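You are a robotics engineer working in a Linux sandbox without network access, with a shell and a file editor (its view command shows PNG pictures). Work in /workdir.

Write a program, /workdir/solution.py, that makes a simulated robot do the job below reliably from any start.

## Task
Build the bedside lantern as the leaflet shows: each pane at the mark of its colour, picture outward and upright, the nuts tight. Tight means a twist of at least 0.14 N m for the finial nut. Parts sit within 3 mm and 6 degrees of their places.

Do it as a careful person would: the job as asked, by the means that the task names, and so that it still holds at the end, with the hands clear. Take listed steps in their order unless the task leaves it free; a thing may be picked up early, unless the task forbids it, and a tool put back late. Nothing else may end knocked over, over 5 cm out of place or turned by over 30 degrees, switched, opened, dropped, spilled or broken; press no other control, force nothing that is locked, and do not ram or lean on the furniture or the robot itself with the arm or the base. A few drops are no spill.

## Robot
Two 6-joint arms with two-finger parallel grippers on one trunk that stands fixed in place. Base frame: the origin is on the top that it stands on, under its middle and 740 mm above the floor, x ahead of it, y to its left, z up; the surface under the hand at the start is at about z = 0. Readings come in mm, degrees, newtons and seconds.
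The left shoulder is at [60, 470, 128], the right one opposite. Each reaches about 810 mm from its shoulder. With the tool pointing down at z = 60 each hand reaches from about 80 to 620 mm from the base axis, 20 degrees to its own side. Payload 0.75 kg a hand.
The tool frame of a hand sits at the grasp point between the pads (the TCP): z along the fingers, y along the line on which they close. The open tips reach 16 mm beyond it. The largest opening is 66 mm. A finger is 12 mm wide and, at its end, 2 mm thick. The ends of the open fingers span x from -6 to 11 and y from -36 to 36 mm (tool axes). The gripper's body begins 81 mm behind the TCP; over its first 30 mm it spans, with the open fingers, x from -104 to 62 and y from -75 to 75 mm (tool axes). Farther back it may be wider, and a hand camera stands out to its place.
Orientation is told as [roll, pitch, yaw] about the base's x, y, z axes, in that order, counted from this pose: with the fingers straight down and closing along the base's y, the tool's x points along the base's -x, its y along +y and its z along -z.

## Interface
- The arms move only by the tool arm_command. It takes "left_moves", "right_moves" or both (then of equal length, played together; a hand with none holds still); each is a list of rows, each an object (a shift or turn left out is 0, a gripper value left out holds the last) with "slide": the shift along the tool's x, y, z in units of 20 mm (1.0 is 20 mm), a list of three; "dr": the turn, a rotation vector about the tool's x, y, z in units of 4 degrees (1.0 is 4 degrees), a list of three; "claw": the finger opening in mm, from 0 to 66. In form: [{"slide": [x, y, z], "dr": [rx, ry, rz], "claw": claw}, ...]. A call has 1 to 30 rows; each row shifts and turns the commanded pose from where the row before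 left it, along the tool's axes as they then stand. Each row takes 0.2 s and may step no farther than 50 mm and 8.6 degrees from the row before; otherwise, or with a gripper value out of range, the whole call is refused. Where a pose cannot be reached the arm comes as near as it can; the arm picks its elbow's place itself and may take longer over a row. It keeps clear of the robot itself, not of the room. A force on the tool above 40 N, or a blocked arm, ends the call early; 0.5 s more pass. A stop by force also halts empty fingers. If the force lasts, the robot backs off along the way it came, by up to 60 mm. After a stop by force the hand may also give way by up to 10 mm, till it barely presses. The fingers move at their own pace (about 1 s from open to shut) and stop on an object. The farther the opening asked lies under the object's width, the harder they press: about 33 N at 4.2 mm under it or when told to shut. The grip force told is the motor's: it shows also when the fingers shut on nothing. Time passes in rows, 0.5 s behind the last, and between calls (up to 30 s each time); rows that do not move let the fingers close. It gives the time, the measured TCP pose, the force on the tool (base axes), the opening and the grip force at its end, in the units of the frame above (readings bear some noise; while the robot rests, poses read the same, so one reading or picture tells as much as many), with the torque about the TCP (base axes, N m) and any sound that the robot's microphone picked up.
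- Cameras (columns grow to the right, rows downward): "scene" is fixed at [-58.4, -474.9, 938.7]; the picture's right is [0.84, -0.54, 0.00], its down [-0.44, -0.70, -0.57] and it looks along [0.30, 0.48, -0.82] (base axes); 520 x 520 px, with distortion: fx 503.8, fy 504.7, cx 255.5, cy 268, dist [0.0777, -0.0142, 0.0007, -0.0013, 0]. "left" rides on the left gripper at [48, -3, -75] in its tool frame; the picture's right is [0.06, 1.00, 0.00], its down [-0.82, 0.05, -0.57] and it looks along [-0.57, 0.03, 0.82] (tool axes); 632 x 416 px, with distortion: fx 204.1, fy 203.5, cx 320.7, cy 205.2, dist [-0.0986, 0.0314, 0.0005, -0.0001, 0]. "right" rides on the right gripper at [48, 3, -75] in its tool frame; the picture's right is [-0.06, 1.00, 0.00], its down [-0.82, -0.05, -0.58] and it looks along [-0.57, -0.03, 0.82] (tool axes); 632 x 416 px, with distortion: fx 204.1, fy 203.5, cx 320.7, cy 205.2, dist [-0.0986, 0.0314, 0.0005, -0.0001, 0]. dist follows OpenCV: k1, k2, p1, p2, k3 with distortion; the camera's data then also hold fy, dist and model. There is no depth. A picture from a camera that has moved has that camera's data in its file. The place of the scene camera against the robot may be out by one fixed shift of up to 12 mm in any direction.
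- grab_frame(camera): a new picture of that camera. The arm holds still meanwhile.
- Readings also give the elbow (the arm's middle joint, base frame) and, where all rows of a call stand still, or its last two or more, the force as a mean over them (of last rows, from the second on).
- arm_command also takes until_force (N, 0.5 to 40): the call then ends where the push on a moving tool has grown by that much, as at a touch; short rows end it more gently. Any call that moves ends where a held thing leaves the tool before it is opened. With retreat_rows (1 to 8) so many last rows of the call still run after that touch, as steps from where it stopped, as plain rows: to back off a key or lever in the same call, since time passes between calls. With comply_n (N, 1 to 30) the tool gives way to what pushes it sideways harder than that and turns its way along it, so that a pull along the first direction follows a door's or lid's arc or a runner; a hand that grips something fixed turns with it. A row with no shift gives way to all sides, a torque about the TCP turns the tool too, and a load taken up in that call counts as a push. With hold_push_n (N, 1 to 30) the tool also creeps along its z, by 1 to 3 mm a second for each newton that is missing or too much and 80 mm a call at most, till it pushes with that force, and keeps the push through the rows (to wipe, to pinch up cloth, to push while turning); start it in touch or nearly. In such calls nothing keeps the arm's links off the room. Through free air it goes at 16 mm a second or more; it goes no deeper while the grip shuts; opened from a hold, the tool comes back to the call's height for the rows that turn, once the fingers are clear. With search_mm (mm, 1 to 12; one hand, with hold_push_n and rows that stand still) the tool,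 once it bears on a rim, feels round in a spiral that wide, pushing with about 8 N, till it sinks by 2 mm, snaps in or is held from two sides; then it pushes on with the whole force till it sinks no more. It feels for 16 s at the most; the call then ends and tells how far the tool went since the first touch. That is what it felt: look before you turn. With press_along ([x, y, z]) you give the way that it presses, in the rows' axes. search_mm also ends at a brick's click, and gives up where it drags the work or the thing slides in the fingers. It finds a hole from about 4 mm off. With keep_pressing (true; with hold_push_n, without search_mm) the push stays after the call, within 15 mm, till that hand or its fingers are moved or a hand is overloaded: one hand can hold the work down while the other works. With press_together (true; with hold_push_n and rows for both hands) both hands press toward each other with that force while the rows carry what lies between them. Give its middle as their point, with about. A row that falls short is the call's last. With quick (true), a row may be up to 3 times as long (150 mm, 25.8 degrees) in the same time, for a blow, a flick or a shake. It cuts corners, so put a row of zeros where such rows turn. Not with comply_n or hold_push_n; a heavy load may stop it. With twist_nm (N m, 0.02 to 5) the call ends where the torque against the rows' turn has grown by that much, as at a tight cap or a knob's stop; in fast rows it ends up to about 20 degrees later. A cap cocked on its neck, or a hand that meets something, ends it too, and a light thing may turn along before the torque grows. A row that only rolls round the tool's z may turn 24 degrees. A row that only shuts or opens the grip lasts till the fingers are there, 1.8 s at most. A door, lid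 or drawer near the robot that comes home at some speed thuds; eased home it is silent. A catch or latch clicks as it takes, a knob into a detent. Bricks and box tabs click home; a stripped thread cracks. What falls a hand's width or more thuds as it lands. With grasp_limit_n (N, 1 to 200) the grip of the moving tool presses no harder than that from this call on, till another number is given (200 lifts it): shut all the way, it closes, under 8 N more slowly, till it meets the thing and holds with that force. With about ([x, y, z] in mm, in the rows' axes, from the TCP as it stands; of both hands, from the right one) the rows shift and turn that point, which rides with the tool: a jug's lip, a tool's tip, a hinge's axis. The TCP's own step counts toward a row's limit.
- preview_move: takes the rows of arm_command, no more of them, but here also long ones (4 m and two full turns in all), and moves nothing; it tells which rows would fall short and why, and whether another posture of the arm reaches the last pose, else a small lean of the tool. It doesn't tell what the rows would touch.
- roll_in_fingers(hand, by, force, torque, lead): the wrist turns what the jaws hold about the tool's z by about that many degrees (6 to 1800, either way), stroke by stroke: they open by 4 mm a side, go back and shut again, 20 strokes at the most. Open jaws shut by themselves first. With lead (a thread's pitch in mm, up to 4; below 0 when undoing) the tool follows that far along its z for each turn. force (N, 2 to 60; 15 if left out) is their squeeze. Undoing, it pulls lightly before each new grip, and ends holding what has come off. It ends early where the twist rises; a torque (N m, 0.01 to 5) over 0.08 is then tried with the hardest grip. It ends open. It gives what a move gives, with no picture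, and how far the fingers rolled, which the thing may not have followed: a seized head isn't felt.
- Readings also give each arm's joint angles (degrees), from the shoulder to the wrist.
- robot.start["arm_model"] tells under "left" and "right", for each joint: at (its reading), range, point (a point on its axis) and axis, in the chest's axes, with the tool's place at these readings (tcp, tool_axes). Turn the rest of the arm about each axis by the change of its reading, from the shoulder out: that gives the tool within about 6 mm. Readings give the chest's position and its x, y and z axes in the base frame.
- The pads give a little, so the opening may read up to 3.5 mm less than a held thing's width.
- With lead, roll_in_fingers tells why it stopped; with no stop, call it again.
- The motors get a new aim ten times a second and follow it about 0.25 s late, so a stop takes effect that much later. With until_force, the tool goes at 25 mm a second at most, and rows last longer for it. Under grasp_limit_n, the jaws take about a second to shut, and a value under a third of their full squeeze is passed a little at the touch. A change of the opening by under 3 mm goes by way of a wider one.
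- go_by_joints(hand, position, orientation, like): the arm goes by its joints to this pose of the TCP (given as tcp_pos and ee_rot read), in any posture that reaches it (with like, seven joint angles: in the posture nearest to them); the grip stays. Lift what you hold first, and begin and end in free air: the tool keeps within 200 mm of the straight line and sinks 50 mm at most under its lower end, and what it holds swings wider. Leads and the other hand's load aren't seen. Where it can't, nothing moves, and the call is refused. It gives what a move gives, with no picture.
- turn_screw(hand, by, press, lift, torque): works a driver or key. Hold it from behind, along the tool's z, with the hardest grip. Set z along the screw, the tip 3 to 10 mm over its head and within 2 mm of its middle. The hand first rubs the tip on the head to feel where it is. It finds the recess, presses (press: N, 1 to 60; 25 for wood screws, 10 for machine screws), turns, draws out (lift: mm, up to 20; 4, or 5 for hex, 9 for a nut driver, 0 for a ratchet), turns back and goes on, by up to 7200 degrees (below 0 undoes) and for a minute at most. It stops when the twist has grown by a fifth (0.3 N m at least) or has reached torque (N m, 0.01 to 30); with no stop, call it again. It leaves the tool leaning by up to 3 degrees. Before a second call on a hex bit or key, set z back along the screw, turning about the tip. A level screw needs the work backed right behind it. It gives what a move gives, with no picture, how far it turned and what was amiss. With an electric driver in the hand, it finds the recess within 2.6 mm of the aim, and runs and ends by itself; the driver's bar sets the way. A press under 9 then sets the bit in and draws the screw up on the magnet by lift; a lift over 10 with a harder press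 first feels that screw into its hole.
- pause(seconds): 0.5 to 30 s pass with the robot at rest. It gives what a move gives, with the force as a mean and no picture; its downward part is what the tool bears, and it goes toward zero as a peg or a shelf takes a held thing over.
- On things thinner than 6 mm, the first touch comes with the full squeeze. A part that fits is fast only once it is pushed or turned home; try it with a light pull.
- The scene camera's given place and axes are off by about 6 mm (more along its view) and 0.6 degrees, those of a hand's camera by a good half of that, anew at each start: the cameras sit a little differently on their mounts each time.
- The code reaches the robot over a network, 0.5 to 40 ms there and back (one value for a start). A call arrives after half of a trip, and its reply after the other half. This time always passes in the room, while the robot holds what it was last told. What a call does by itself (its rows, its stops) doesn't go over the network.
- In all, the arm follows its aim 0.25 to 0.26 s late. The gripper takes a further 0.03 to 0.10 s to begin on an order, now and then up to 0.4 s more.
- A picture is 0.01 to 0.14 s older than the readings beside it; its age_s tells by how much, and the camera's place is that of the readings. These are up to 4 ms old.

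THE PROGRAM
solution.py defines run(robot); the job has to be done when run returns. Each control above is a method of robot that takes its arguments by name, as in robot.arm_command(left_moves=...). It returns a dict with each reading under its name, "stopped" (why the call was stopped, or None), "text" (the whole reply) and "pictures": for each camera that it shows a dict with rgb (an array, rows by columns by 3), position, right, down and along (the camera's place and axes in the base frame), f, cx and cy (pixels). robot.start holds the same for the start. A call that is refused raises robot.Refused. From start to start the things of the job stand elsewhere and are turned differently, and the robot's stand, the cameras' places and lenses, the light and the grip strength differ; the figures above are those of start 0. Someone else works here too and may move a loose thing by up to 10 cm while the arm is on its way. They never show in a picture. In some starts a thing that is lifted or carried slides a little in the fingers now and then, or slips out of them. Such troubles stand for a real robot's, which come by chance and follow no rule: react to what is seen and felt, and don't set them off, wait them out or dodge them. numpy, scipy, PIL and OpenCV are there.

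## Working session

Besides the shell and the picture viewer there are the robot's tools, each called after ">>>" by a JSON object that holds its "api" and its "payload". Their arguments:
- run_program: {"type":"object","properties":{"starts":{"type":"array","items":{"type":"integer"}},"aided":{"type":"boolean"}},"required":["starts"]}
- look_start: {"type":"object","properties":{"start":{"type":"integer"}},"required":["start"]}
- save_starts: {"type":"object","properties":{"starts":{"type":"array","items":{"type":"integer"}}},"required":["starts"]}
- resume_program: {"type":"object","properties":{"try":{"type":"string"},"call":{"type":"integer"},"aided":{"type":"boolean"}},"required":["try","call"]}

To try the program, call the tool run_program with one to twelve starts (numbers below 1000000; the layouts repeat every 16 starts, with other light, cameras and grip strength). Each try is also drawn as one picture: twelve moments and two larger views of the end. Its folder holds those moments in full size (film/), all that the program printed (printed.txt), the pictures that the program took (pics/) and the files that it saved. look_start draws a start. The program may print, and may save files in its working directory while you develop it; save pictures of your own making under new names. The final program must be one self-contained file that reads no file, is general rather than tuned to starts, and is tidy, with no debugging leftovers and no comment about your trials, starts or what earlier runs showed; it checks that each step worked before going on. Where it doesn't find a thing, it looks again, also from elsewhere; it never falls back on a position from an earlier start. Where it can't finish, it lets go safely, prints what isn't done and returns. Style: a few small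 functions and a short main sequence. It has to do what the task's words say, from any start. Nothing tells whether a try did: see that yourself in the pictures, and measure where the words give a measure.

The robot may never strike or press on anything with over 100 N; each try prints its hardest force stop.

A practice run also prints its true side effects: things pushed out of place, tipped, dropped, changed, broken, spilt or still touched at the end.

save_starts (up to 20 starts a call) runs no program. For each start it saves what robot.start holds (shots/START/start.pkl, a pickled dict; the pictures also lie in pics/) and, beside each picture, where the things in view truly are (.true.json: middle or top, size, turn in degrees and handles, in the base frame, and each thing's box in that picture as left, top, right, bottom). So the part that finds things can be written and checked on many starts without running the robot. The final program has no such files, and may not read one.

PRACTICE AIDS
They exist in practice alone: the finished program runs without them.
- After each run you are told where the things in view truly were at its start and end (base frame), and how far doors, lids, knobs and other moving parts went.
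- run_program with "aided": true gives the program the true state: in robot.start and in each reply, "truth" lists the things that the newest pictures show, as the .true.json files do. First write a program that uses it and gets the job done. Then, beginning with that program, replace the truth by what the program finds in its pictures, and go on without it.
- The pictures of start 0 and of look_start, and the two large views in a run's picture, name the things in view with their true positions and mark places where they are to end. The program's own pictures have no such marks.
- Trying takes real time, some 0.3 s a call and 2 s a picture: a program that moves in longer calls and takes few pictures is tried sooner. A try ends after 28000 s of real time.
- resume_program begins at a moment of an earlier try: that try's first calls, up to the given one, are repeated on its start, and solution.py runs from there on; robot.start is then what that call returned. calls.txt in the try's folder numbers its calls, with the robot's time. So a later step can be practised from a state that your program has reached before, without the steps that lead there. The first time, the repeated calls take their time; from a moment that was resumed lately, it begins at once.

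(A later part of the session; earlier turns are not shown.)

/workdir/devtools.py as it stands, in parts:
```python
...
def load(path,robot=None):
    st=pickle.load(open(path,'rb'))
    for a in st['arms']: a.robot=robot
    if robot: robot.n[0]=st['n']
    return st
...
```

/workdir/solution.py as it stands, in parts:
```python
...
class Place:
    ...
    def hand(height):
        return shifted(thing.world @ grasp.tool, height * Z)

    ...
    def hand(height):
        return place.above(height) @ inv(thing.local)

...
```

>>> {"api": "run_program", "payload": {"starts": [160,162,164,165,166,169,170,171,172,173,175,177]}}

```text
start 160: the program ran to its end; ended at 1649 s after 1462 calls; force stops 0; side effects: none; picture: runs/054_start160/film.png
truly, at the start (base frame, mm): lantern base middle [273.0, 27.0, 86.0], turned -102.0 degrees; battery candle middle [123.0, -88.0, 29.0], turned -31.0 degrees; corner post middle [225.0, 190.0, 69.0], turned -90.0 degrees; corner post middle [225.0, 256.0, 69.0], turned -90.0 degrees; corner post middle [225.0, 322.0, 69.0], turned -90.0 degrees; corner post middle [225.0, 388.0, 69.0], turned -90.0 degrees; lantern pane middle [443.0, 355.0, 67.0], turned -90.0 degrees; lantern pane middle [325.0, 220.0, 67.0], turned -90.0 degrees; lantern pane middle [323.0, 355.0, 67.0], turned -90.0 degrees; lantern pane middle [443.0, 220.0, 67.0], turned -90.0 degrees; top frame middle [410.0, -155.0, 25.0], turned -90.0 degrees; lantern roof middle [315.0, -412.0, 22.0], turned -30.0 degrees; finial nut middle [210.0, -181.0, 21.0], turned 118.0 degrees; finial nut middle [241.0, -264.0, 21.0], turned 110.0 degrees; finial nut middle [388.0, -286.0, 21.0], turned -164.0 degrees; finial nut middle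 [456.0, -323.0, 21.0], turned 27.0 degrees
truly, at the end (base frame, mm): lantern base middle [277.0, 34.0, 86.0], turned -105.0 degrees; corner post middle [315.0, -33.0, 87.0], turned 163.0 degrees; corner post middle [209.0, -5.0, 87.0], turned 165.0 degrees; corner post middle [238.0, 102.0, 87.0], turned 164.0 degrees; lantern pane middle [223.0, 49.0, 89.0], turned -105.0 degrees; lantern pane middle [262.0, -18.0, 89.0], turned -15.0 degrees; top frame middle [278.0, 34.0, 151.0], turned 165.0 degrees; lantern roof middle [277.0, 34.0, 170.0], turned 75.0 degrees; finial nut middle [344.0, 73.0, 167.0], turned -176.0 degrees; finial nut middle [315.0, -33.0, 167.0], turned -86.0 degrees; finial nut middle [209.0, -5.0, 167.0], turned 20.0 degrees; finial nut middle [238.0, 101.0, 167.0], turned -131.0 degrees; orange t-shirt middle [410.0, 573.0, 22.0], its own corners (two of the hem, then the upper outer ends) [[387.0, 623.0, 3.0], [416.0, 569.0, 2.0], [348.0, 541.0, 1.0], [525.0, 617.0, 2.0]], the middle of its top edge [445.0, 528.0, 2.0], 22% lying open
The lantern is built.

start 162: the program ran to its end; ended at 1707 s after 1500 calls; force stops 0; side effects: none; picture: runs/054_start162/film.png
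truly, at the start (base frame, mm): lantern base middle [261.0, 15.0, 86.0], turned -180.0 degrees; battery candle middle [130.0, -212.0, 19.0], turned -87.0 degrees; corner post middle [225.0, 190.0, 69.0], turned -90.0 degrees; corner post middle [225.0, 256.0, 69.0], turned -90.0 degrees; corner post middle [225.0, 322.0, 69.0], turned -90.0 degrees; corner post middle [225.0, 388.0, 69.0], turned -90.0 degrees; lantern pane middle [443.0, 355.0, 67.0], turned -90.0 degrees; lantern pane middle [325.0, 220.0, 67.0], turned -90.0 degrees; lantern pane middle [323.0, 355.0, 67.0], turned -90.0 degrees; lantern pane middle [443.0, 220.0, 67.0], turned -90.0 degrees; top frame middle [410.0, -155.0, 25.0], turned -90.0 degrees; lantern roof middle [399.0, -357.0, 28.0], turned -93.0 degrees; finial nut middle [229.0, -255.0, 21.0], turned -77.0 degrees; finial nut middle [297.0, -249.0, 21.0], turned -168.0 degrees; finial nut middle [411.0, -285.0, 21.0], turned 90.0 degrees; finial nut middle [469.0, -285.0, 21.0], turned 90.0 degrees
truly, at the end (base frame, mm): lantern base middle [262.0, 20.0, 86.0], turned 179.0 degrees; corner post middle [316.0, -35.0, 87.0], turned -180.0 degrees; corner post middle [207.0, -34.0, 87.0], turned -180.0 degrees; corner post middle [208.0, 76.0, 87.0], turned 88.0 degrees; lantern pane middle [208.0, 21.0, 89.0], turned -91.0 degrees; lantern pane middle [262.0, -34.0, 89.0], turned -1.0 degrees; top frame middle [263.0, 21.0, 151.0], turned 179.0 degrees; lantern roof middle [263.0, 21.0, 170.0], turned -1.0 degrees; finial nut middle [317.0, -36.0, 167.0], turned 108.0 degrees; finial nut middle [318.0, 74.0, 167.0], turned -145.0 degrees; finial nut middle [207.0, -34.0, 167.0], turned -78.0 degrees; finial nut middle [208.0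, 76.0, 167.0], turned -52.0 degrees; orange t-shirt middle [410.0, 573.0, 22.0], its own corners (two of the hem, then the upper outer ends) [[387.0, 623.0, 3.0], [416.0, 569.0, 2.0], [348.0, 541.0, 1.0], [525.0, 617.0, 2.0]], the middle of its top edge [445.0, 528.0, 2.0], 22% lying open
The lantern is built.

start 164: the program ran to its end; ended at 1931 s after 1713 calls; force stops 0; side effects: none; picture: runs/054_start164/film.png
truly, at the start (base frame, mm): lantern base middle [325.0, 0.0, 86.0], turned -90.0 degrees; battery candle middle [133.0, 72.0, 19.0], turned -96.0 degrees; corner post middle [225.0, 140.0, 69.0], turned -90.0 degrees; corner post middle [225.0, 206.0, 69.0], turned -90.0 degrees; corner post middle [225.0, 272.0, 69.0], turned -90.0 degrees; corner post middle [225.0, 338.0, 69.0], turned -90.0 degrees; lantern pane middle [443.0, 305.0, 67.0], turned -90.0 degrees; lantern pane middle [323.0, 170.0, 67.0], turned -90.0 degrees; lantern pane middle [323.0, 305.0, 67.0], turned -90.0 degrees; lantern pane middle [443.0, 170.0, 67.0], turned -90.0 degrees; top frame middle [410.0, -205.0, 25.0], turned -90.0 degrees; lantern roof middle [147.0, -217.0, 27.0], turned -177.0 degrees; finial nut middle [203.0, -369.0, 21.0], turned -92.0 degrees; finial nut middle [325.0, -311.0, 21.0], turned -91.0 degrees; finial nut middle [391.0, -382.0, 21.0], turned -77.0 degrees; finial nut middle [499.0, -416.0, 8.0], turned -44.0 degrees
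truly, at the end (base frame, mm): lantern base middle [250.0, 10.0, 86.0], turned -91.0 degrees; corner post middle [304.0, -45.0, 87.0], turned -90.0 degrees; corner post middle [194.0, -44.0, 87.0], turned 179.0 degrees; corner post middle [195.0, 66.0, 87.0], turned -91.0 degrees; lantern pane middle [195.0, 11.0, 89.0], turned -90.0 degrees; lantern pane middle [249.0, -45.0, 89.0], turned -1.0 degrees; top frame middle [250.0, 11.0, 151.0], turned 179.0 degrees; lantern roof middle [249.0, 11.0, 170.0], turned 89.0 degrees; finial nut middle [304.0, -45.0, 167.0], turned 65.0 degrees; finial nut middle [305.0, 65.0, 167.0], turned 111.0 degrees; finial nut middle [194.0, -44.0, 167.0], turned 125.0 degrees; finial nut middle [195.0, 66.0, 167.0], turned 33.0 degrees; orange t-shirt middle [410.0, 523.0, 22.0], its own corners (two of the hem, then the upper outer ends) [[387.0, 573.0, 3.0], [416.0, 519.0, 2.0], [348.0, 491.0, 1.0], [525.0, 567.0, 2.0]], the middle of its top edge [445.0, 478.0, 2.0], 22% lying open; teal shorts middle [164.0, 705.0, 18.0], its own corners (two of the hem, then the upper outer ends) [[108.0, 714.0, 1.0], [205.0, 721.0, 1.0], [278.0, 713.0, 2.0], [208.0, 679.0, 1.0]], the middle of its top edge [282.0, 652.0, 6.0], 41% lying open
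The lantern is built.

start 165: the program ran to its end; ended at 1754 s after 1591 calls; force stops 0; side effects: none; picture: runs/054_start165/film.png
truly, at the start (base frame, mm): lantern base middle [275.0, 50.0, 86.0], turned -90.0 degrees; battery candle middle [407.0, 43.0, 38.0], turned 132.0 degrees; corner post middle [175.0, 190.0, 69.0], turned -90.0 degrees; corner post middle [175.0, 256.0, 69.0], turned -90.0 degrees; corner post middle [175.0, 322.0, 69.0], turned -90.0 degrees; corner post middle [175.0, 388.0, 69.0], turned -90.0 degrees; lantern pane middle [393.0, 355.0, 67.0], turned -90.0 degrees; lantern pane middle [273.0, 220.0, 67.0], turned -90.0 degrees; lantern pane middle [273.0, 355.0, 67.0], turned -90.0 degrees; lantern pane middle [393.0, 220.0, 67.0], turned -90.0 degrees; top frame middle [360.0, -155.0, 25.0], turned -90.0 degrees; lantern roof middle [137.0, -148.0, 31.0], turned 48.0 degrees; finial nut middle [240.0, -331.0, 21.0], turned -67.0 degrees; finial nut middle [261.0, -212.0, 21.0], turned 178.0 degrees; finial nut middle [426.0, -276.0, 21.0], turned -156.0 degrees; finial nut middle [489.0, -186.0, 12.0], turned 91.0 degrees
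truly, at the end (base frame, mm): lantern base middle [216.0, 25.0, 86.0], turned -85.0 degrees; corner post middle [276.0, -25.0, 87.0], turned -176.0 degrees; corner post middle [166.0, -35.0, 87.0], turned -175.0 degrees; corner post middle [157.0, 74.0, 87.0], turned 94.0 degrees; lantern pane middle [161.0, 20.0, 89.0], turned -85.0 degrees; lantern pane middle [222.0, -30.0, 89.0], turned 6.0 degrees; top frame middle [216.0, 26.0, 151.0], turned -175.0 degrees; lantern roof middle [217.0, 27.0, 170.0], turned 95.0 degrees; finial nut middle [276.0, -25.0, 167.0], turned 73.0 degrees; finial nut middle [266.0, 85.0, 167.0], turned -112.0 degrees; finial nut middle [167.0, -35.0, 167.0], turned 43.0 degrees; finial nut middle [157.0, 75.0, 167.0], turned -112.0 degrees; orange t-shirt middle [360.0, 573.0, 22.0], its own corners (two of the hem, then the upper outer ends) [[336.0, 624.0, 3.0], [366.0, 569.0, 2.0], [298.0, 541.0, 1.0], [475.0, 617.0, 2.0]], the middle of its top edge [395.0, 528.0, 2.0], 22% lying open; lantern project board middle [295.0, 50.0, 11.0], turned -90.0 degrees
The lantern is built.

start 166: the program ran to its end; ended at 1997 s after 1845 calls; force stops 0; side effects: none; picture: runs/054_start166/film.png
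truly, at the start (base frame, mm): lantern base middle [264.0, 8.0, 86.0], turned 165.0 degrees; battery candle middle [454.0, 53.0, 38.0], turned -115.0 degrees; corner post middle [225.0, 140.0, 69.0], turned -90.0 degrees; corner post middle [225.0, 206.0, 69.0], turned -90.0 degrees; corner post middle [225.0, 272.0, 69.0], turned -90.0 degrees; corner post middle [225.0, 338.0, 69.0], turned -90.0 degrees; lantern pane middle [443.0, 305.0, 67.0], turned -90.0 degrees; lantern pane middle [325.0, 170.0, 67.0], turned -90.0 degrees; lantern pane middle [323.0, 305.0, 67.0], turned -90.0 degrees; lantern pane middle [443.0, 170.0, 67.0], turned -90.0 degrees; top frame middle [410.0, -205.0, 25.0], turned -90.0 degrees; lantern roof middle [214.0, -297.0, 31.0], turned 95.0 degrees; finial nut middle [327.0, -368.0, 21.0], turned -174.0 degrees; finial nut middle [399.0, -341.0, 21.0], turned 96.0 degrees; finial nut middle [469.0, -378.0, 21.0], turned -145.0 degrees; finial nut middle [537.0, -277.0, 12.0], turned -114.0 degrees
truly, at the end (base frame, mm): lantern base middle [243.0, -1.0, 86.0], turned 139.0 degrees; corner post middle [248.0, -78.0, 87.0], turned -134.0 degrees; corner post middle [165.0, -6.0, 87.0], turned 139.0 degrees; corner post middle [321.0, 4.0, 87.0], turned 140.0 degrees; corner post middle [239.0, 77.0, 87.0], turned 136.0 degrees; lantern pane middle [201.0, 36.0, 89.0], turned -132.0 degrees; lantern pane middle [206.0, -42.0, 89.0], turned -41.0 degrees; lantern pane middle [284.0, -38.0, 89.0], turned 48.0 degrees; top frame middle [243.0, -1.0, 151.0], turned 138.0 degrees; lantern roof middle [243.0, -1.0, 170.0], turned 138.0 degrees; finial nut middle [248.0, -78.0, 167.0], turned -19.0 degrees; finial nut middle [321.0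, 4.0, 167.0], turned 133.0 degrees; finial nut middle [166.0, -6.0, 167.0], turned 25.0 degrees; finial nut middle [238.0, 77.0, 167.0], turned -159.0 degrees; orange t-shirt middle [410.0, 524.0, 22.0], its own corners (two of the hem, then the upper outer ends) [[386.0, 574.0, 3.0], [416.0, 519.0, 2.0], [348.0, 491.0, 1.0], [525.0, 567.0, 2.0]], the middle of its top edge [445.0, 478.0, 2.0], 22% lying open; teal shorts middle [163.0, 705.0, 18.0], its own corners (two of the hem, then the upper outer ends) [[108.0, 714.0, 1.0], [204.0, 721.0, 1.0], [278.0, 713.0, 2.0], [208.0, 679.0, 1.0]], the middle of its top edge [282.0, 652.0, 6.0], 41% lying open
Trying again: the base is not where it was.
The lantern is built.

start 169: the program ran to its end; ended at 1649 s after 1509 calls; force stops 0; side effects: none; picture: runs/054_start169/film.png
truly, at the start (base frame, mm): lantern base middle [325.0, 0.0, 86.0], turned -90.0 degrees; battery candle middle [291.0, -123.0, 38.0], turned -58.0 degrees; corner post middle [225.0, 140.0, 69.0], turned -90.0 degrees; corner post middle [225.0, 206.0, 69.0], turned -90.0 degrees; corner post middle [225.0, 272.0, 69.0], turned -90.0 degrees; corner post middle [225.0, 338.0, 69.0], turned -90.0 degrees; lantern pane middle [443.0, 305.0, 67.0], turned -90.0 degrees; lantern pane middle [323.0, 170.0, 67.0], turned -90.0 degrees; lantern pane middle [323.0, 305.0, 67.0], turned -90.0 degrees; lantern pane middle [443.0, 170.0, 67.0], turned -90.0 degrees; top frame middle [410.0, -205.0, 25.0], turned -90.0 degrees; lantern roof middle [416.0, -466.0, 22.0], turned -2.0 degrees; finial nut middle [230.0, -331.0, 21.0], turned -36.0 degrees; finial nut middle [396.0, -319.0, 21.0], turned -4.0 degrees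; finial nut middle [464.0, -335.0, 21.0], turned -175.0 degrees; finial nut middle [526.0, -388.0, 12.0], turned -100.0 degrees
truly, at the end (base frame, mm): lantern base middle [244.0, 14.0, 86.0], turned -87.0 degrees; corner post middle [302.0, -38.0, 87.0], turned -87.0 degrees; corner post middle [192.0, -44.0, 87.0], turned -178.0 degrees; corner post middle [187.0, 67.0, 87.0], turned -88.0 degrees; lantern pane middle [190.0, 11.0, 89.0], turned -87.0 degrees; lantern pane middle [247.0, -41.0, 89.0], turned 3.0 degrees; top frame middle [245.0, 14.0, 151.0], turned -177.0 degrees; lantern roof middle [245.0, 14.0, 170.0], turned 3.0 degrees; finial nut middle [302.0, -38.0, 167.0], turned 83.0 degrees; finial nut middle [297.0, 72.0, 167.0], turned -24.0 degrees; finial nut middle [192.0, -43.0, 167.0], turned 15.0 degrees; finial nut middle [187.0, 67.0, 167.0], turned 170.0 degrees; orange t-shirt middle [410.0, 524.0, 22.0], its own corners (two of the hem, then the upper outer ends) [[386.0, 574.0, 3.0], [416.0, 519.0, 2.0], [348.0, 491.0, 1.0], [525.0, 567.0, 2.0]], the middle of its top edge [445.0, 478.0, 2.0], 22% lying open; teal shorts middle [163.0, 705.0, 18.0], its own corners (two of the hem, then the upper outer ends) [[108.0, 714.0, 1.0], [204.0, 721.0, 1.0], [278.0, 713.0, 2.0], [208.0, 679.0, 1.0]], the middle of its top edge [282.0, 652.0, 6.0], 41% lying open
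The lantern is built.

start 170: the program ran to its end; ended at 6003 s after 6425 calls; force stops 105, the hardest at 65 N; side effects: none; picture: runs/054_start170/film.png
truly, at the start (base frame, mm): lantern base middle [381.0, -13.0, 86.0], turned 72.0 degrees; battery candle middle [154.0, -48.0, 33.0], turned 116.0 degrees; corner post middle [225.0, 140.0, 69.0], turned -90.0 degrees; corner post middle [225.0, 206.0, 69.0], turned -90.0 degrees; corner post middle [225.0, 272.0, 69.0], turned -90.0 degrees; corner post middle [225.0, 338.0, 69.0], turned -90.0 degrees; lantern pane middle [443.0, 305.0, 67.0], turned -90.0 degrees; lantern pane middle [325.0, 170.0, 67.0], turned -90.0 degrees; lantern pane middle [323.0, 305.0, 67.0], turned -90.0 degrees; lantern pane middle [443.0, 170.0, 67.0], turned -90.0 degrees; top frame middle [410.0, -205.0, 25.0], turned -90.0 degrees; lantern roof middle [205.0, -317.0, 31.0], turned 150.0 degrees; finial nut middle [335.0, -331.0, 21.0], turned 67.0 degrees; finial nut middle [379.0, -380.0, 21.0], turned -180.0 degrees; finial nut middle [482.0, -336.0, 21.0], turned 45.0 degrees; finial nut middle [498.0, -384.0, 21.0], turned -85.0 degrees
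truly, at the end (base frame, mm): lantern base middle [366.0, -7.0, 86.0], turned 73.0 degrees; corner post middle [403.0, -76.0, 87.0], turned -106.0 degrees; corner post middle [435.0, 29.0, 87.0], turned 163.0 degrees; corner post middle [297.0, -44.0, 87.0], turned 163.0 degrees; corner post middle [330.0, 61.0, 87.0], turned 72.0 degrees; lantern pane middle [419.0, -23.0, 89.0], turned 73.0 degrees; lantern pane middle [382.0, 45.0, 89.0], turned 163.0 degrees; lantern pane middle [313.0, 8.0, 89.0], turned -107.0 degrees; lantern pane middle [351.0, -60.0, 89.0], turned -17.0 degrees; top frame middle [366.0, -8.0, 151.0], turned 163.0 degrees; lantern roof middle [207.0, -316.0, 31.0], turned 150.0 degrees; finial nut middle [337.0, -330.0, 21.0], turned 67.0 degrees; finial nut middle [381.0, -379.0, 21.0], turned -180.0 degrees; finial nut middle [484.0, -335.0, 21.0], turned 45.0 degrees; finial nut middle [500.0, -383.0, 21.0], turned -85.0 degrees; orange t-shirt middle [411.0, 524.0, 20.0], its own corners (two of the hem, then the upper outer ends) [[387.0, 575.0, 3.0], [418.0, 521.0, 2.0], [349.0, 492.0, 1.0], [526.0, 568.0, 1.0]], the middle of its top edge [447.0, 478.0, 2.0], 22% lying open
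Trying again: the hand does not get down to the post.
Trying again: the post does not go in.
Trying again: the hand does not get down to the post.
Trying again: the red pane does not go in.
Trying again: the green pane does not go in.
Trying again: the green pane does not go in.
Trying again: the green pane does not go in.
Trying again: the green pane does not go in.
Trying again: the left arm was stopped on its way.
Trying again: the green pane does not go in.
Stopped: no arm can bring the nut to its place. Not done: nuts, roof.

start 171: the program ran to its end; ended at 1690 s after 1564 calls; force stops 0; side effects: none; picture: runs/054_start171/film.png
truly, at the start (base frame, mm): lantern base middle [325.0, 0.0, 86.0], turned -90.0 degrees; battery candle middle [464.0, 73.0, 38.0], turned 148.0 degrees; corner post middle [225.0, 140.0, 69.0], turned -90.0 degrees; corner post middle [225.0, 206.0, 69.0], turned -90.0 degrees; corner post middle [225.0, 272.0, 69.0], turned -90.0 degrees; corner post middle [225.0, 338.0, 69.0], turned -90.0 degrees; lantern pane middle [443.0, 305.0, 67.0], turned -90.0 degrees; lantern pane middle [323.0, 170.0, 67.0], turned -90.0 degrees; lantern pane middle [323.0, 305.0, 67.0], turned -90.0 degrees; lantern pane middle [443.0, 170.0, 67.0], turned -90.0 degrees; top frame middle [410.0, -205.0, 25.0], turned -90.0 degrees; lantern roof middle [115.0, -74.0, 22.0], turned -7.0 degrees; finial nut middle [250.0, -321.0, 21.0], turned -82.0 degrees; finial nut middle [323.0, -374.0, 21.0], turned 23.0 degrees; finial nut middle [364.0, -346.0, 21.0], turned 179.0 degrees; finial nut middle [450.0, -364.0, 21.0], turned -139.0 degrees
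truly, at the end (base frame, mm): lantern base middle [263.0, 15.0, 86.0], turned -91.0 degrees; corner post middle [317.0, -41.0, 87.0], turned -91.0 degrees; corner post middle [207.0, -39.0, 87.0], turned 179.0 degrees; lantern pane middle [261.0, -40.0, 89.0], turned -1.0 degrees; top frame middle [263.0, 16.0, 151.0], turned 179.0 degrees; lantern roof middle [263.0, 17.0, 170.0], turned -1.0 degrees; finial nut middle [317.0, -41.0, 167.0], turned 28.0 degrees; finial nut middle [207.0, -39.0, 167.0], turned -147.0 degrees; finial nut middle [319.0, 69.0, 167.0], turned 21.0 degrees; finial nut middle [209.0, 71.0, 167.0], turned 43.0 degrees; orange t-shirt middle [410.0, 524.0, 22.0], its own corners (two of the hem, then the upper outer ends) [[386.0, 574.0, 3.0], [416.0, 519.0, 2.0], [348.0, 491.0, 1.0], [525.0, 567.0, 2.0]], the middle of its top edge [445.0, 478.0, 2.0], 22% lying open; teal shorts middle [163.0, 705.0, 18.0], its own corners (two of the hem, then the upper outer ends) [[108.0, 714.0, 1.0], [204.0, 721.0, 1.0], [278.0, 713.0, 2.0], [208.0, 679.0, 1.0]], the middle of its top edge [282.0, 652.0, 6.0], 41% lying open
The lantern is built.

start 172: the program ran to its end; ended at 1880 s after 1643 calls; force stops 0; side effects: none; picture: runs/054_start172/film.png
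truly, at the start (base frame, mm): lantern base middle [225.0, 0.0, 86.0], turned -90.0 degrees; battery candle middle [28.0, 65.0, 19.0], turned 92.0 degrees; corner post middle [125.0, 140.0, 69.0], turned -90.0 degrees; corner post middle [125.0, 206.0, 69.0], turned -90.0 degrees; corner post middle [125.0, 272.0, 69.0], turned -90.0 degrees; corner post middle [125.0, 338.0, 69.0], turned -90.0 degrees; lantern pane middle [343.0, 305.0, 67.0], turned -90.0 degrees; lantern pane middle [223.0, 170.0, 67.0], turned -90.0 degrees; lantern pane middle [223.0, 305.0, 67.0], turned -90.0 degrees; lantern pane middle [343.0, 170.0, 67.0], turned -90.0 degrees; top frame middle [310.0, -205.0, 25.0], turned -90.0 degrees; lantern roof middle [512.0, -374.0, 22.0], turned 154.0 degrees; finial nut middle [192.0, -375.0, 21.0], turned 10.0 degrees; finial nut middle [259.0, -314.0, 21.0], turned -45.0 degrees; finial nut middle [353.0, -340.0, 21.0], turned 169.0 degrees; finial nut middle [437.0, -286.0, 12.0], turned -140.0 degrees
truly, at the end (base frame, mm): lantern base middle [223.0, 6.0, 86.0], turned -89.0 degrees; corner post middle [280.0, -48.0, 87.0], turned -179.0 degrees; corner post middle [169.0, -50.0, 87.0], turned -179.0 degrees; corner post middle [167.0, 60.0, 87.0], turned 179.0 degrees; lantern pane middle [168.0, 5.0, 89.0], turned -89.0 degrees; lantern pane middle [224.0, -49.0, 89.0], turned 1.0 degrees; top frame middle [224.0, 6.0, 151.0], turned -179.0 degrees; lantern roof middle [225.0, 7.0, 170.0], turned -179.0 degrees; finial nut middle [279.0, -48.0, 167.0], turned 145.0 degrees; finial nut middle [277.0, 62.0, 167.0], turned 161.0 degrees; finial nut middle [170.0, -50.0, 167.0], turned 15.0 degrees; finial nut middle [167.0, 60.0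, 167.0], turned 22.0 degrees; orange t-shirt middle [310.0, 523.0, 22.0], its own corners (two of the hem, then the upper outer ends) [[287.0, 573.0, 3.0], [316.0, 519.0, 2.0], [248.0, 491.0, 1.0], [425.0, 567.0, 2.0]], the middle of its top edge [345.0, 478.0, 2.0], 22% lying open
Trying again: the nut is not where it was.
The lantern is built.

start 173: the program ran to its end; ended at 1926 s after 1748 calls; force stops 0; side effects: none; picture: runs/054_start173/film.png
truly, at the start (base frame, mm): lantern base middle [173.0, -7.0, 84.0], turned 69.0 degrees; battery candle middle [411.0, -52.0, 38.0], turned -98.0 degrees; corner post middle [225.0, 140.0, 69.0], turned -90.0 degrees; corner post middle [225.0, 206.0, 69.0], turned -90.0 degrees; corner post middle [225.0, 272.0, 69.0], turned -90.0 degrees; corner post middle [225.0, 338.0, 69.0], turned -90.0 degrees; lantern pane middle [443.0, 305.0, 67.0], turned -90.0 degrees; lantern pane middle [325.0, 170.0, 67.0], turned -90.0 degrees; lantern pane middle [323.0, 305.0, 67.0], turned -90.0 degrees; lantern pane middle [443.0, 170.0, 67.0], turned -90.0 degrees; top frame middle [410.0, -205.0, 25.0], turned -90.0 degrees; lantern roof middle [271.0, -422.0, 27.0], turned -94.0 degrees; finial nut middle [295.0, -288.0, 21.0], turned 106.0 degrees; finial nut middle [379.0, -365.0, 21.0], turned -84.0 degrees; finial nut middle [542.0, -278.0, 8.0], turned -36.0 degrees; finial nut middle [596.0, -282.0, 12.0], turned 84.0 degrees
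truly, at the end (base frame, mm): lantern base middle [241.0, 1.0, 86.0], turned 86.0 degrees; corner post middle [291.0, -58.0, 87.0], turned -94.0 degrees; corner post middle [182.0, -50.0, 87.0], turned 176.0 degrees; corner post middle [190.0, 60.0, 87.0], turned -95.0 degrees; lantern pane middle [186.0, 5.0, 89.0], turned -95.0 degrees; lantern pane middle [236.0, -54.0, 89.0], turned -4.0 degrees; top frame middle [241.0, 0.0, 151.0], turned 175.0 degrees; lantern roof middle [242.0, 1.0, 170.0], turned 85.0 degrees; finial nut middle [292.0, -58.0, 167.0], turned -78.0 degrees; finial nut middle [182.0, -50.0, 167.0], turned 118.0 degrees; finial nut middle [300.0, 52.0, 167.0], turned -20.0 degrees; finial nut middle [190.0, 60.0, 167.0], turned -4.0 degrees; orange t-shirt middle [410.0, 524.0, 22.0], its own corners (two of the hem, then the upper outer ends) [[386.0, 574.0, 3.0], [416.0, 519.0, 2.0], [348.0, 491.0, 1.0], [525.0, 567.0, 2.0]], the middle of its top edge [445.0, 478.0, 2.0], 22% lying open; teal shorts middle [163.0, 705.0, 18.0], its own corners (two of the hem, then the upper outer ends) [[108.0, 714.0, 1.0], [204.0, 721.0, 1.0], [278.0, 713.0, 2.0], [208.0, 679.0, 1.0]], the middle of its top edge [282.0, 652.0, 6.0], 41% lying open
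The lantern is built.

start 175: the program ran to its end; ended at 1758 s after 1589 calls; force stops 0; side effects: none; picture: runs/054_start175/film.png
truly, at the start (base frame, mm): lantern base middle [194.0, 8.0, 85.0], turned -65.0 degrees; battery candle middle [364.0, -2.0, 38.0], turned 96.0 degrees; corner post middle [225.0, 140.0, 69.0], turned -90.0 degrees; corner post middle [225.0, 206.0, 69.0], turned -90.0 degrees; corner post middle [225.0, 272.0, 69.0], turned -90.0 degrees; corner post middle [225.0, 338.0, 69.0], turned -90.0 degrees; lantern pane middle [443.0, 305.0, 67.0], turned -90.0 degrees; lantern pane middle [325.0, 170.0, 67.0], turned -90.0 degrees; lantern pane middle [323.0, 305.0, 67.0], turned -90.0 degrees; lantern pane middle [443.0, 170.0, 67.0], turned -90.0 degrees; top frame middle [410.0, -205.0, 25.0], turned -90.0 degrees; lantern roof middle [420.0, -429.0, 27.0], turned 159.0 degrees; finial nut middle [273.0, -352.0, 21.0], turned 178.0 degrees; finial nut middle [312.0, -389.0, 21.0], turned -42.0 degrees; finial nut middle [384.0, -317.0, 21.0], turned 110.0 degrees; finial nut middle [500.0, -375.0, 21.0], turned 159.0 degrees
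truly, at the end (base frame, mm): lantern base middle [181.0, 6.0, 85.0], turned -67.0 degrees; corner post middle [153.0, -67.0, 84.0], turned -67.0 degrees; corner post middle [253.0, -23.0, 89.0], turned -156.0 degrees; corner post middle [109.0, 34.0, 81.0], turned 112.0 degrees; lantern pane middle [130.0, -17.0, 84.0], turned -67.0 degrees; lantern pane middle [203.0, -44.0, 88.0], turned 24.0 degrees; top frame middle [178.0, 6.0, 149.0], turned -157.0 degrees; lantern roof middle [176.0, 5.0, 168.0], turned -157.0 degrees; finial nut middle [249.0, -23.0, 169.0], turned -33.0 degrees; finial nut middle [205.0, 78.0, 167.0], turned -158.0 degrees; finial nut middle [105.0, 34.0, 161.0], turned -44.0 degrees; finial nut middle [148.0, -67.0, 164.0], turned 2.0 degrees; orange t-shirt middle [410.0, 524.0, 22.0], its own corners (two of the hem, then the upper outer ends) [[386.0, 574.0, 3.0], [416.0, 519.0, 2.0], [348.0, 491.0, 1.0], [525.0, 567.0, 2.0]], the middle of its top edge [445.0, 478.0, 2.0], 22% lying open; teal shorts middle [163.0, 705.0, 18.0], its own corners (two of the hem, then the upper outer ends) [[108.0, 714.0, 1.0], [204.0, 721.0, 1.0], [278.0, 713.0, 2.0], [208.0, 679.0, 1.0]], the middle of its top edge [282.0, 652.0, 6.0], 41% lying open
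The lantern is built.

start 177: the program ran to its end; ended at 1858 s after 1661 calls; force stops 0; side effects: none; picture: runs/054_start177/film.png
truly, at the start (base frame, mm): lantern base middle [325.0, 200.0, 86.0], turned -90.0 degrees; battery candle middle [315.0, -246.0, 29.0], turned 33.0 degrees; corner post middle [225.0, 340.0, 69.0], turned -90.0 degrees; corner post middle [225.0, 406.0, 69.0], turned -90.0 degrees; corner post middle [225.0, 472.0, 69.0], turned -90.0 degrees; corner post middle [225.0, 538.0, 69.0], turned -90.0 degrees; lantern pane middle [443.0, 505.0, 67.0], turned -90.0 degrees; lantern pane middle [323.0, 370.0, 67.0], turned -90.0 degrees; lantern pane middle [323.0, 505.0, 67.0], turned -90.0 degrees; lantern pane middle [443.0, 370.0, 67.0], turned -90.0 degrees; top frame middle [410.0, -5.0, 25.0], turned -90.0 degrees; lantern roof middle [103.0, 168.0, 22.0], turned -52.0 degrees; finial nut middle [301.0, 30.0, 21.0], turned 74.0 degrees; finial nut middle [353.0, -135.0, 21.0], turned 90.0 degrees; finial nut middle [408.0, -117.0, 21.0], turned 10.0 degrees; finial nut middle [542.0, -50.0, 8.0], turned -76.0 degrees
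truly, at the end (base frame, mm): lantern base middle [264.0, 181.0, 86.0], turned -78.0 degrees; corner post middle [328.0, 138.0, 87.0], turned -80.0 degrees; corner post middle [221.0, 116.0, 87.0], turned -79.0 degrees; corner post middle [198.0, 224.0, 87.0], turned -81.0 degrees; lantern pane middle [210.0, 170.0, 89.0], turned -78.0 degrees; lantern pane middle [275.0, 128.0, 89.0], turned 12.0 degrees; top frame middle [264.0, 180.0, 151.0], turned -169.0 degrees; lantern roof middle [264.0, 180.0, 170.0], turned 11.0 degrees; finial nut middle [329.0, 138.0, 167.0], turned -66.0 degrees; finial nut middle [221.0, 116.0, 167.0], turned 161.0 degrees; finial nut middle [306.0, 246.0, 167.0], turned 103.0 degrees; finial nut middle [199.0, 224.0, 167.0], turned 55.0 degrees; lantern project board middle [345.0, 201.0, 11.0], turned -90.0 degrees
The lantern is built.
```

```bash
cd /workdir; cmp solution.py runs/054_start160/solution.py && echo "solution.py is the tested file"; ls runs/054_start170/film runs/054_start160/film | tr '\n' ' '; python3 - <<'EOF'
import cv2,numpy as np,glob
S=[160,162,164,165,166,169,170,171,172,173,175,177]
im=cv2.imread('runs/054_start160/film.png'); print(im.shape)
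T=[]
for s in S:
    F=sorted(glob.glob(f'runs/054_start{s}/pics/*.png'),key=lambda f:int(f.split('/')[-1].split('_')[0]))
    a=cv2.imread(F[-2])[::-1,::-1]; a=cv2.resize(a,(474,312)).copy(); a=(255*(a/255.)**.75).astype(np.uint8); cv2.putText(a,str(s),(5,25),0,.9,(0,255,255),2); T.append(a)
cv2.imwrite('/tmp/ends.jpg',np.vstack([np.hstack(T[i:i+4]) for i in (0,4,8)]))
EOF
```

```text
solution.py is the tested file
runs/054_start160/film: 00_0s.png 01_49s.png 02_105s.png 03_167s.png 04_257s.png 05_398s.png 06_552s.png 07_718s.png 08_893s.png 09_1108s.png 10_1362s.png 11_1649s.png  runs/054_start170/film: 00_0s.png 01_103s.png 02_256s.png 03_600s.png 04_910s.png 05_1382s.png 06_2200s.png 07_2704s.png 08_3323s.png 09_4086s.png 10_5018s.png 11_6003s.png (1000, 1280, 3)
```

View /workdir/runs/054_start170/film.png

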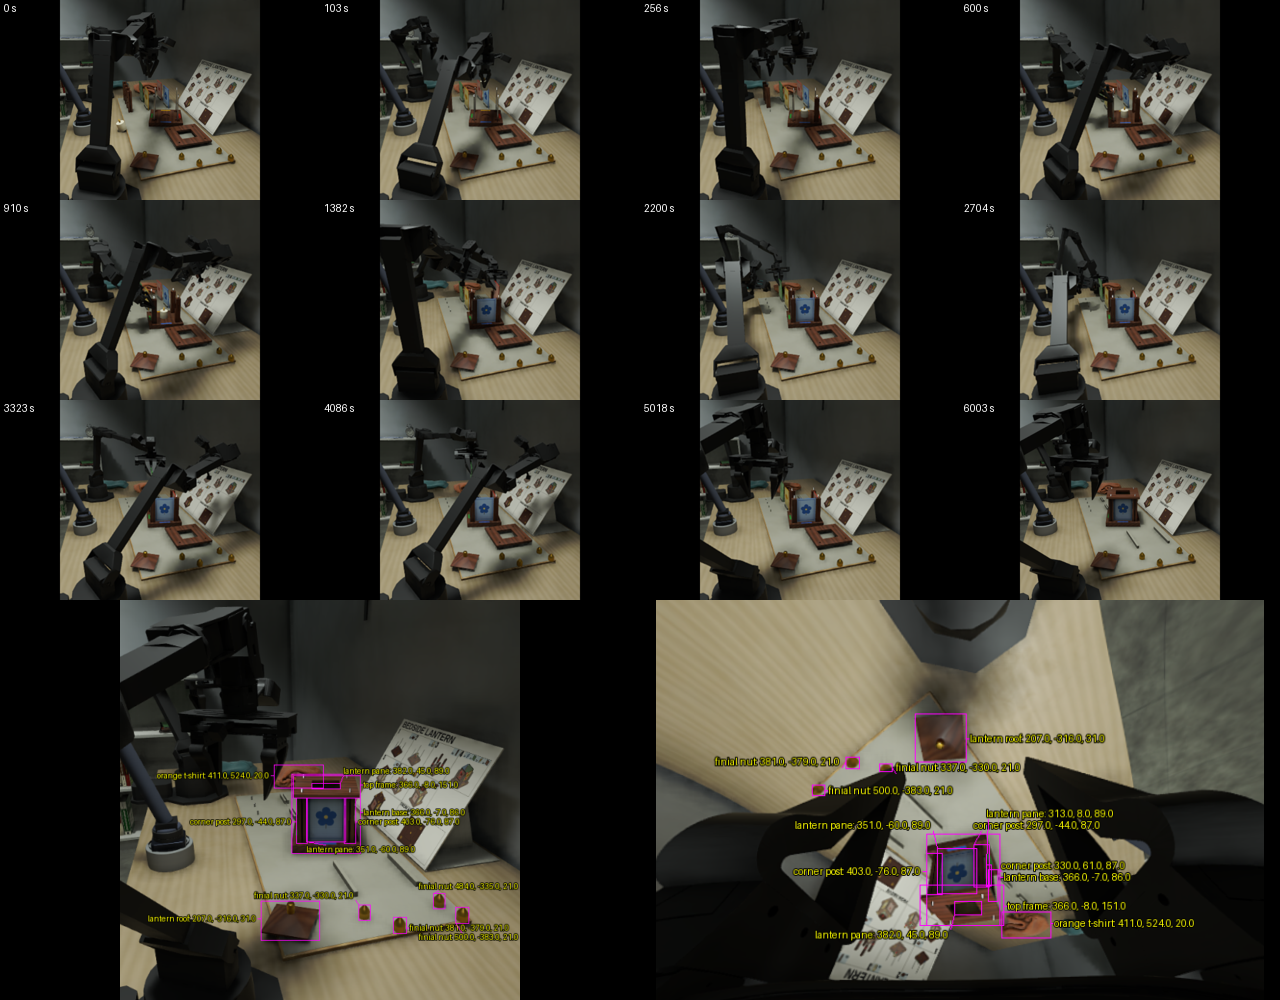

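View /tmp/ends.jpg

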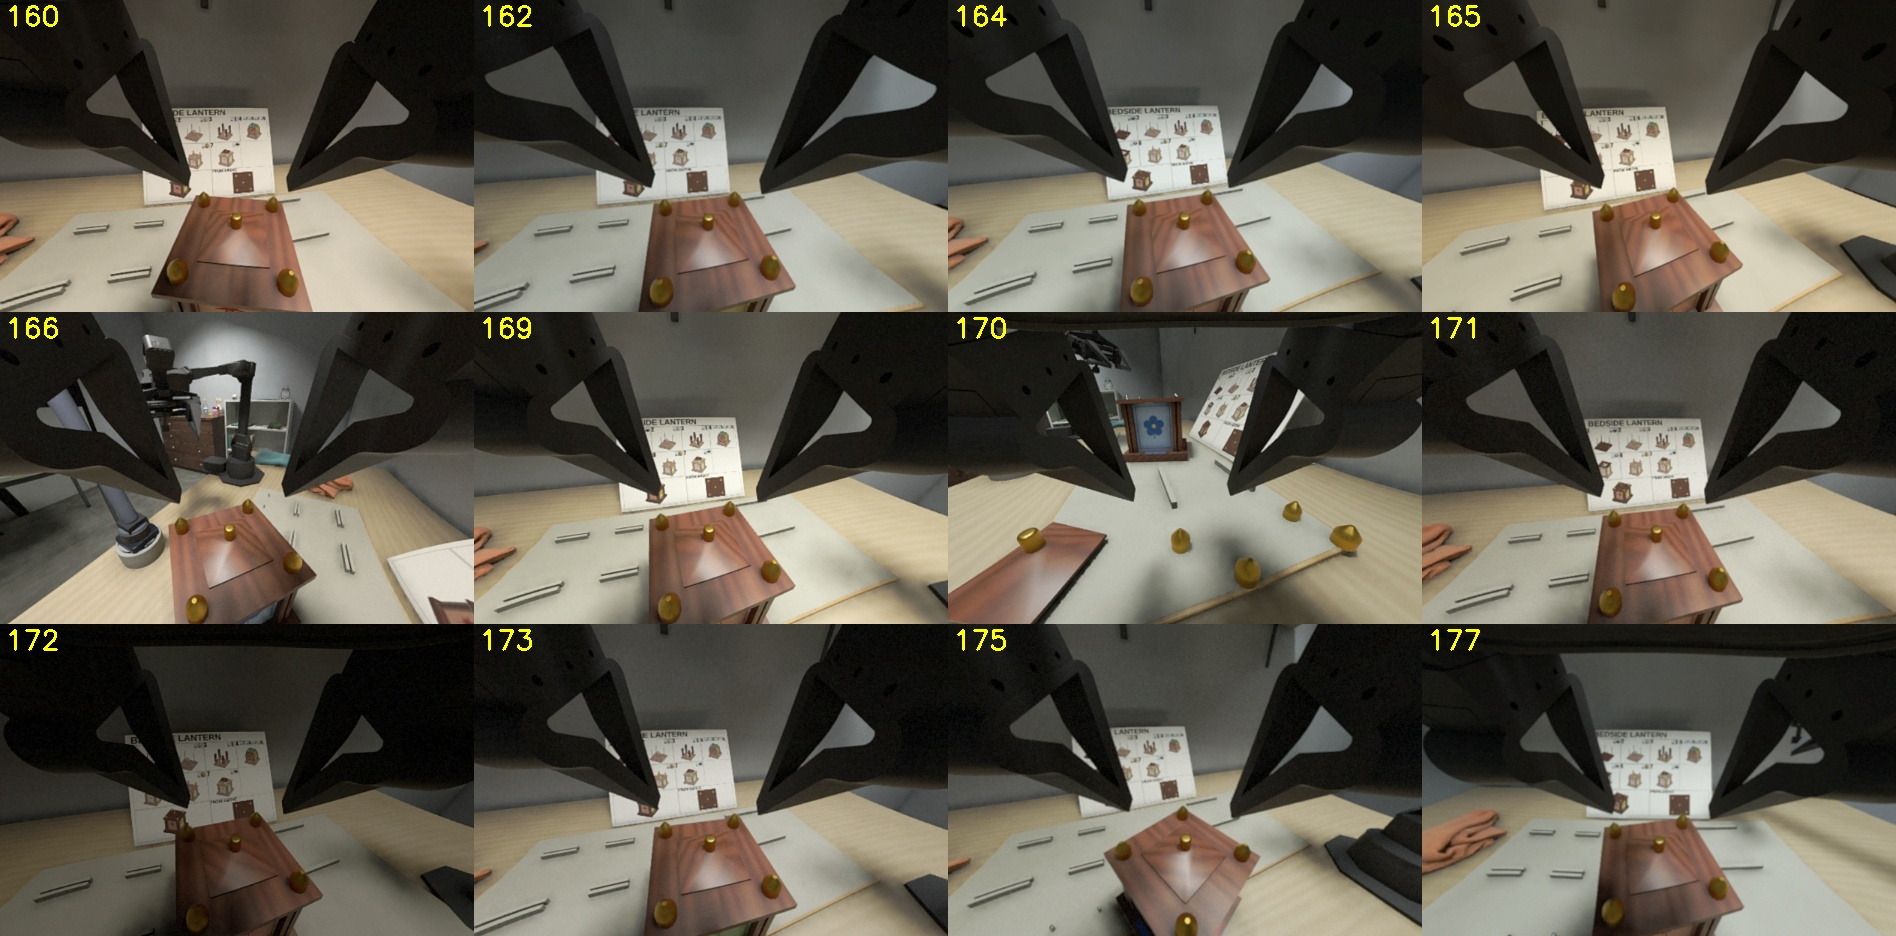

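```bash
cd /workdir; python3 - <<'EOF'
import cv2,numpy as np,glob,json
E={160:(277,34),162:(262,20),164:(250,10),165:(216,25),166:(243,-1),169:(244,14),171:(263,15),172:(223,6),173:(241,1),175:(181,6),177:(264,181)}
T=[]
for s,(x,y) in E.items():
    F=sorted(glob.glob(f'runs/054_start{s}/pics/*.png'),key=lambda f:int(f.split('/')[-1].split('_')[0])); F=F[len(F)//2:]
    for hand in('left','right'):
        best=None
        for f in F:
            if hand not in f.split('/')[-1]: continue
            try: j=json.load(open(f[:-4]+'.json'))
            except Exception: continue
            j=j.get('camera',j) if isinstance(j.get('camera',None),dict) else j
            p=np.array(j['position']); d=np.array([x,y,70])-p; c=np.array([d@j['right'],d@j['down'],d@j['along']])
            if c[2]<100: continue
            u=j['cx']+j['f']*c[0]/c[2]; v=j['cy']+j['f']*c[1]/c[2]
            if not(100<u<530 and 70<v<235): continue
            sc=np.hypot(*d[:2])/np.linalg.norm(d)-np.linalg.norm(d)/1500
            if best is None or sc>best[0]: best=(sc,f,u,v,c[2])
        if best is None: T.append(np.zeros((300,300,3),np.uint8)); continue
        _,f,u,v,z=best; r=int(204*125/z); a=cv2.getRectSubPix(cv2.imread(f),(2*r,2*r),(u,v))[::-1,::-1]
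        a=(255*(cv2.resize(a,(300,300),interpolation=cv2.INTER_CUBIC)/255.)**.65).astype(np.uint8); cv2.putText(a,str(s)+hand[0],(5,22),0,.7,(0,255,255),2); T.append(a)
T+=[np.zeros((300,300,3),np.uint8)]*2
cv2.imwrite('/tmp/sides.jpg',np.vstack([np.hstack(T[i:i+6]) for i in range(0,24,6)]))
EOF
```

```text
(no output)
```

View /tmp/sides.jpg

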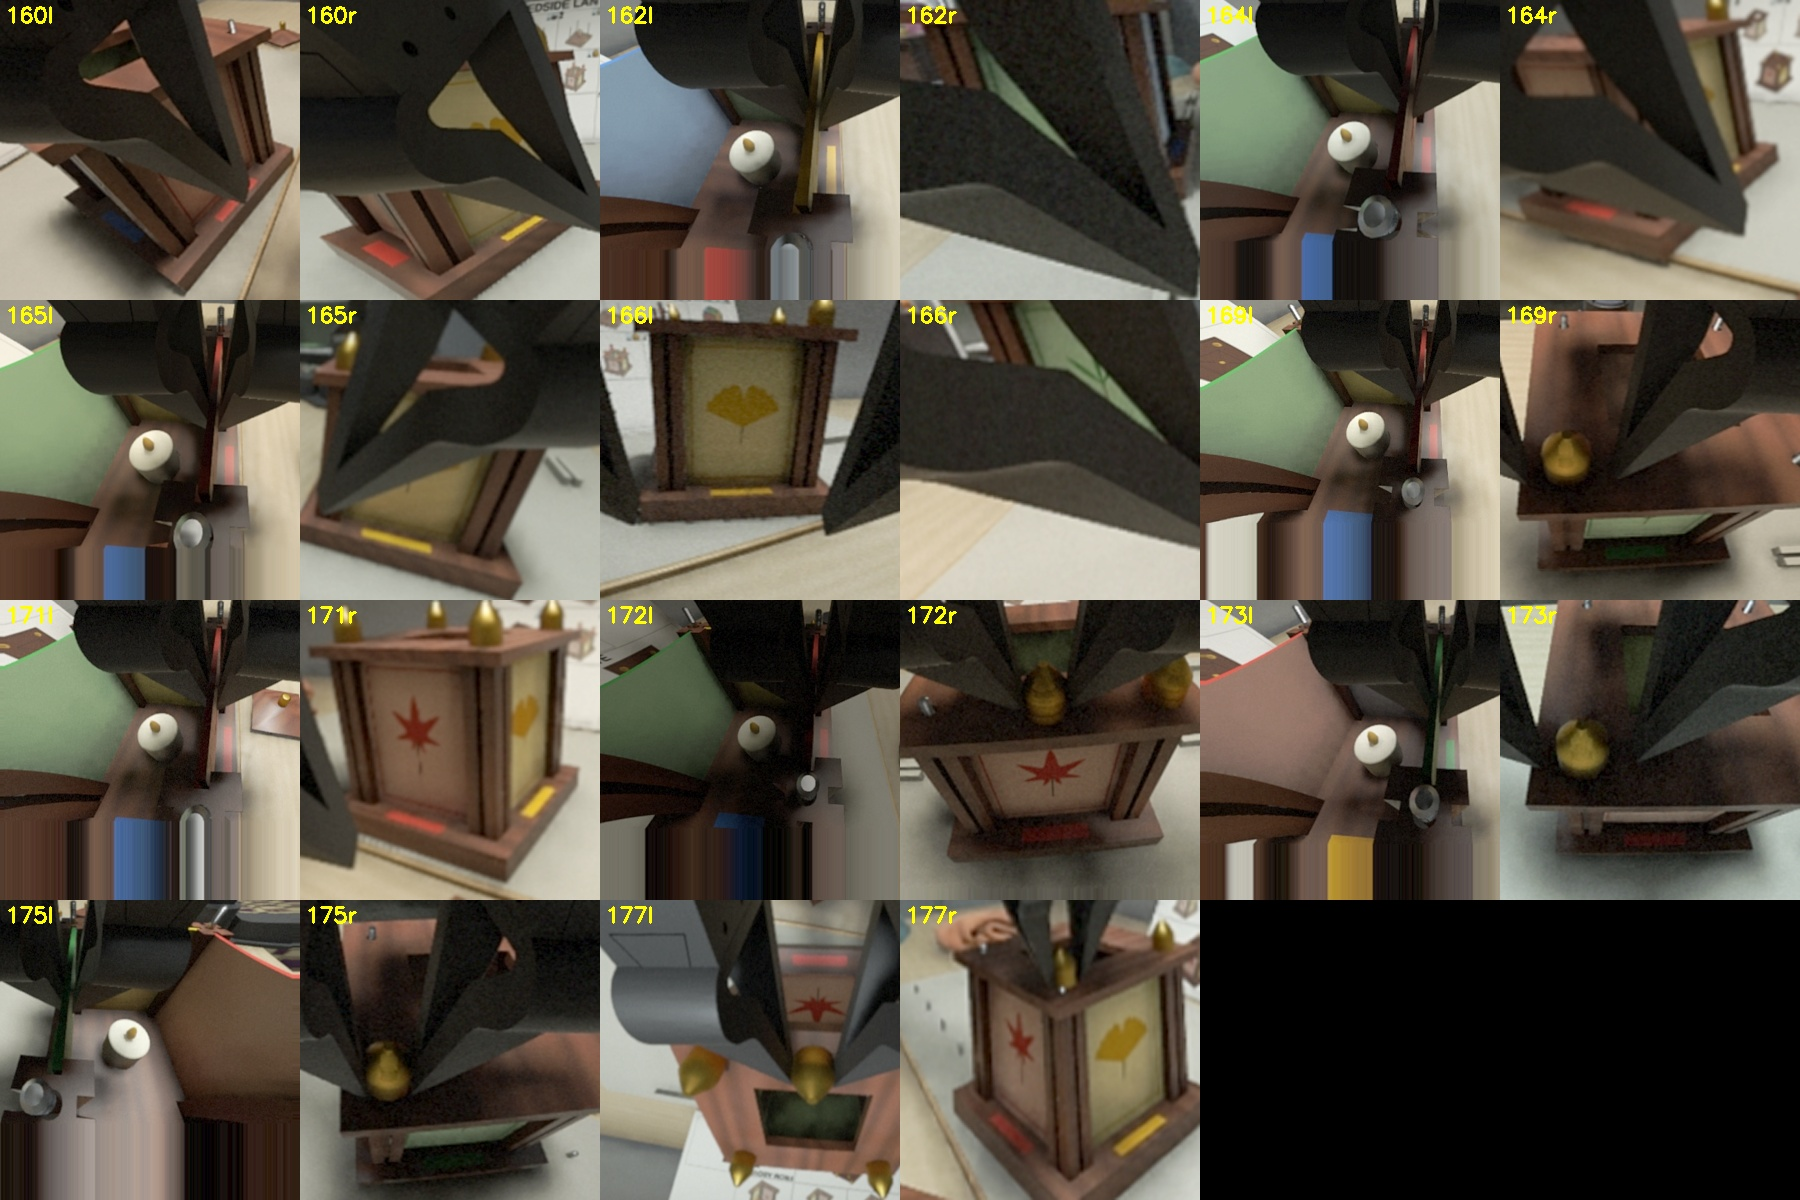

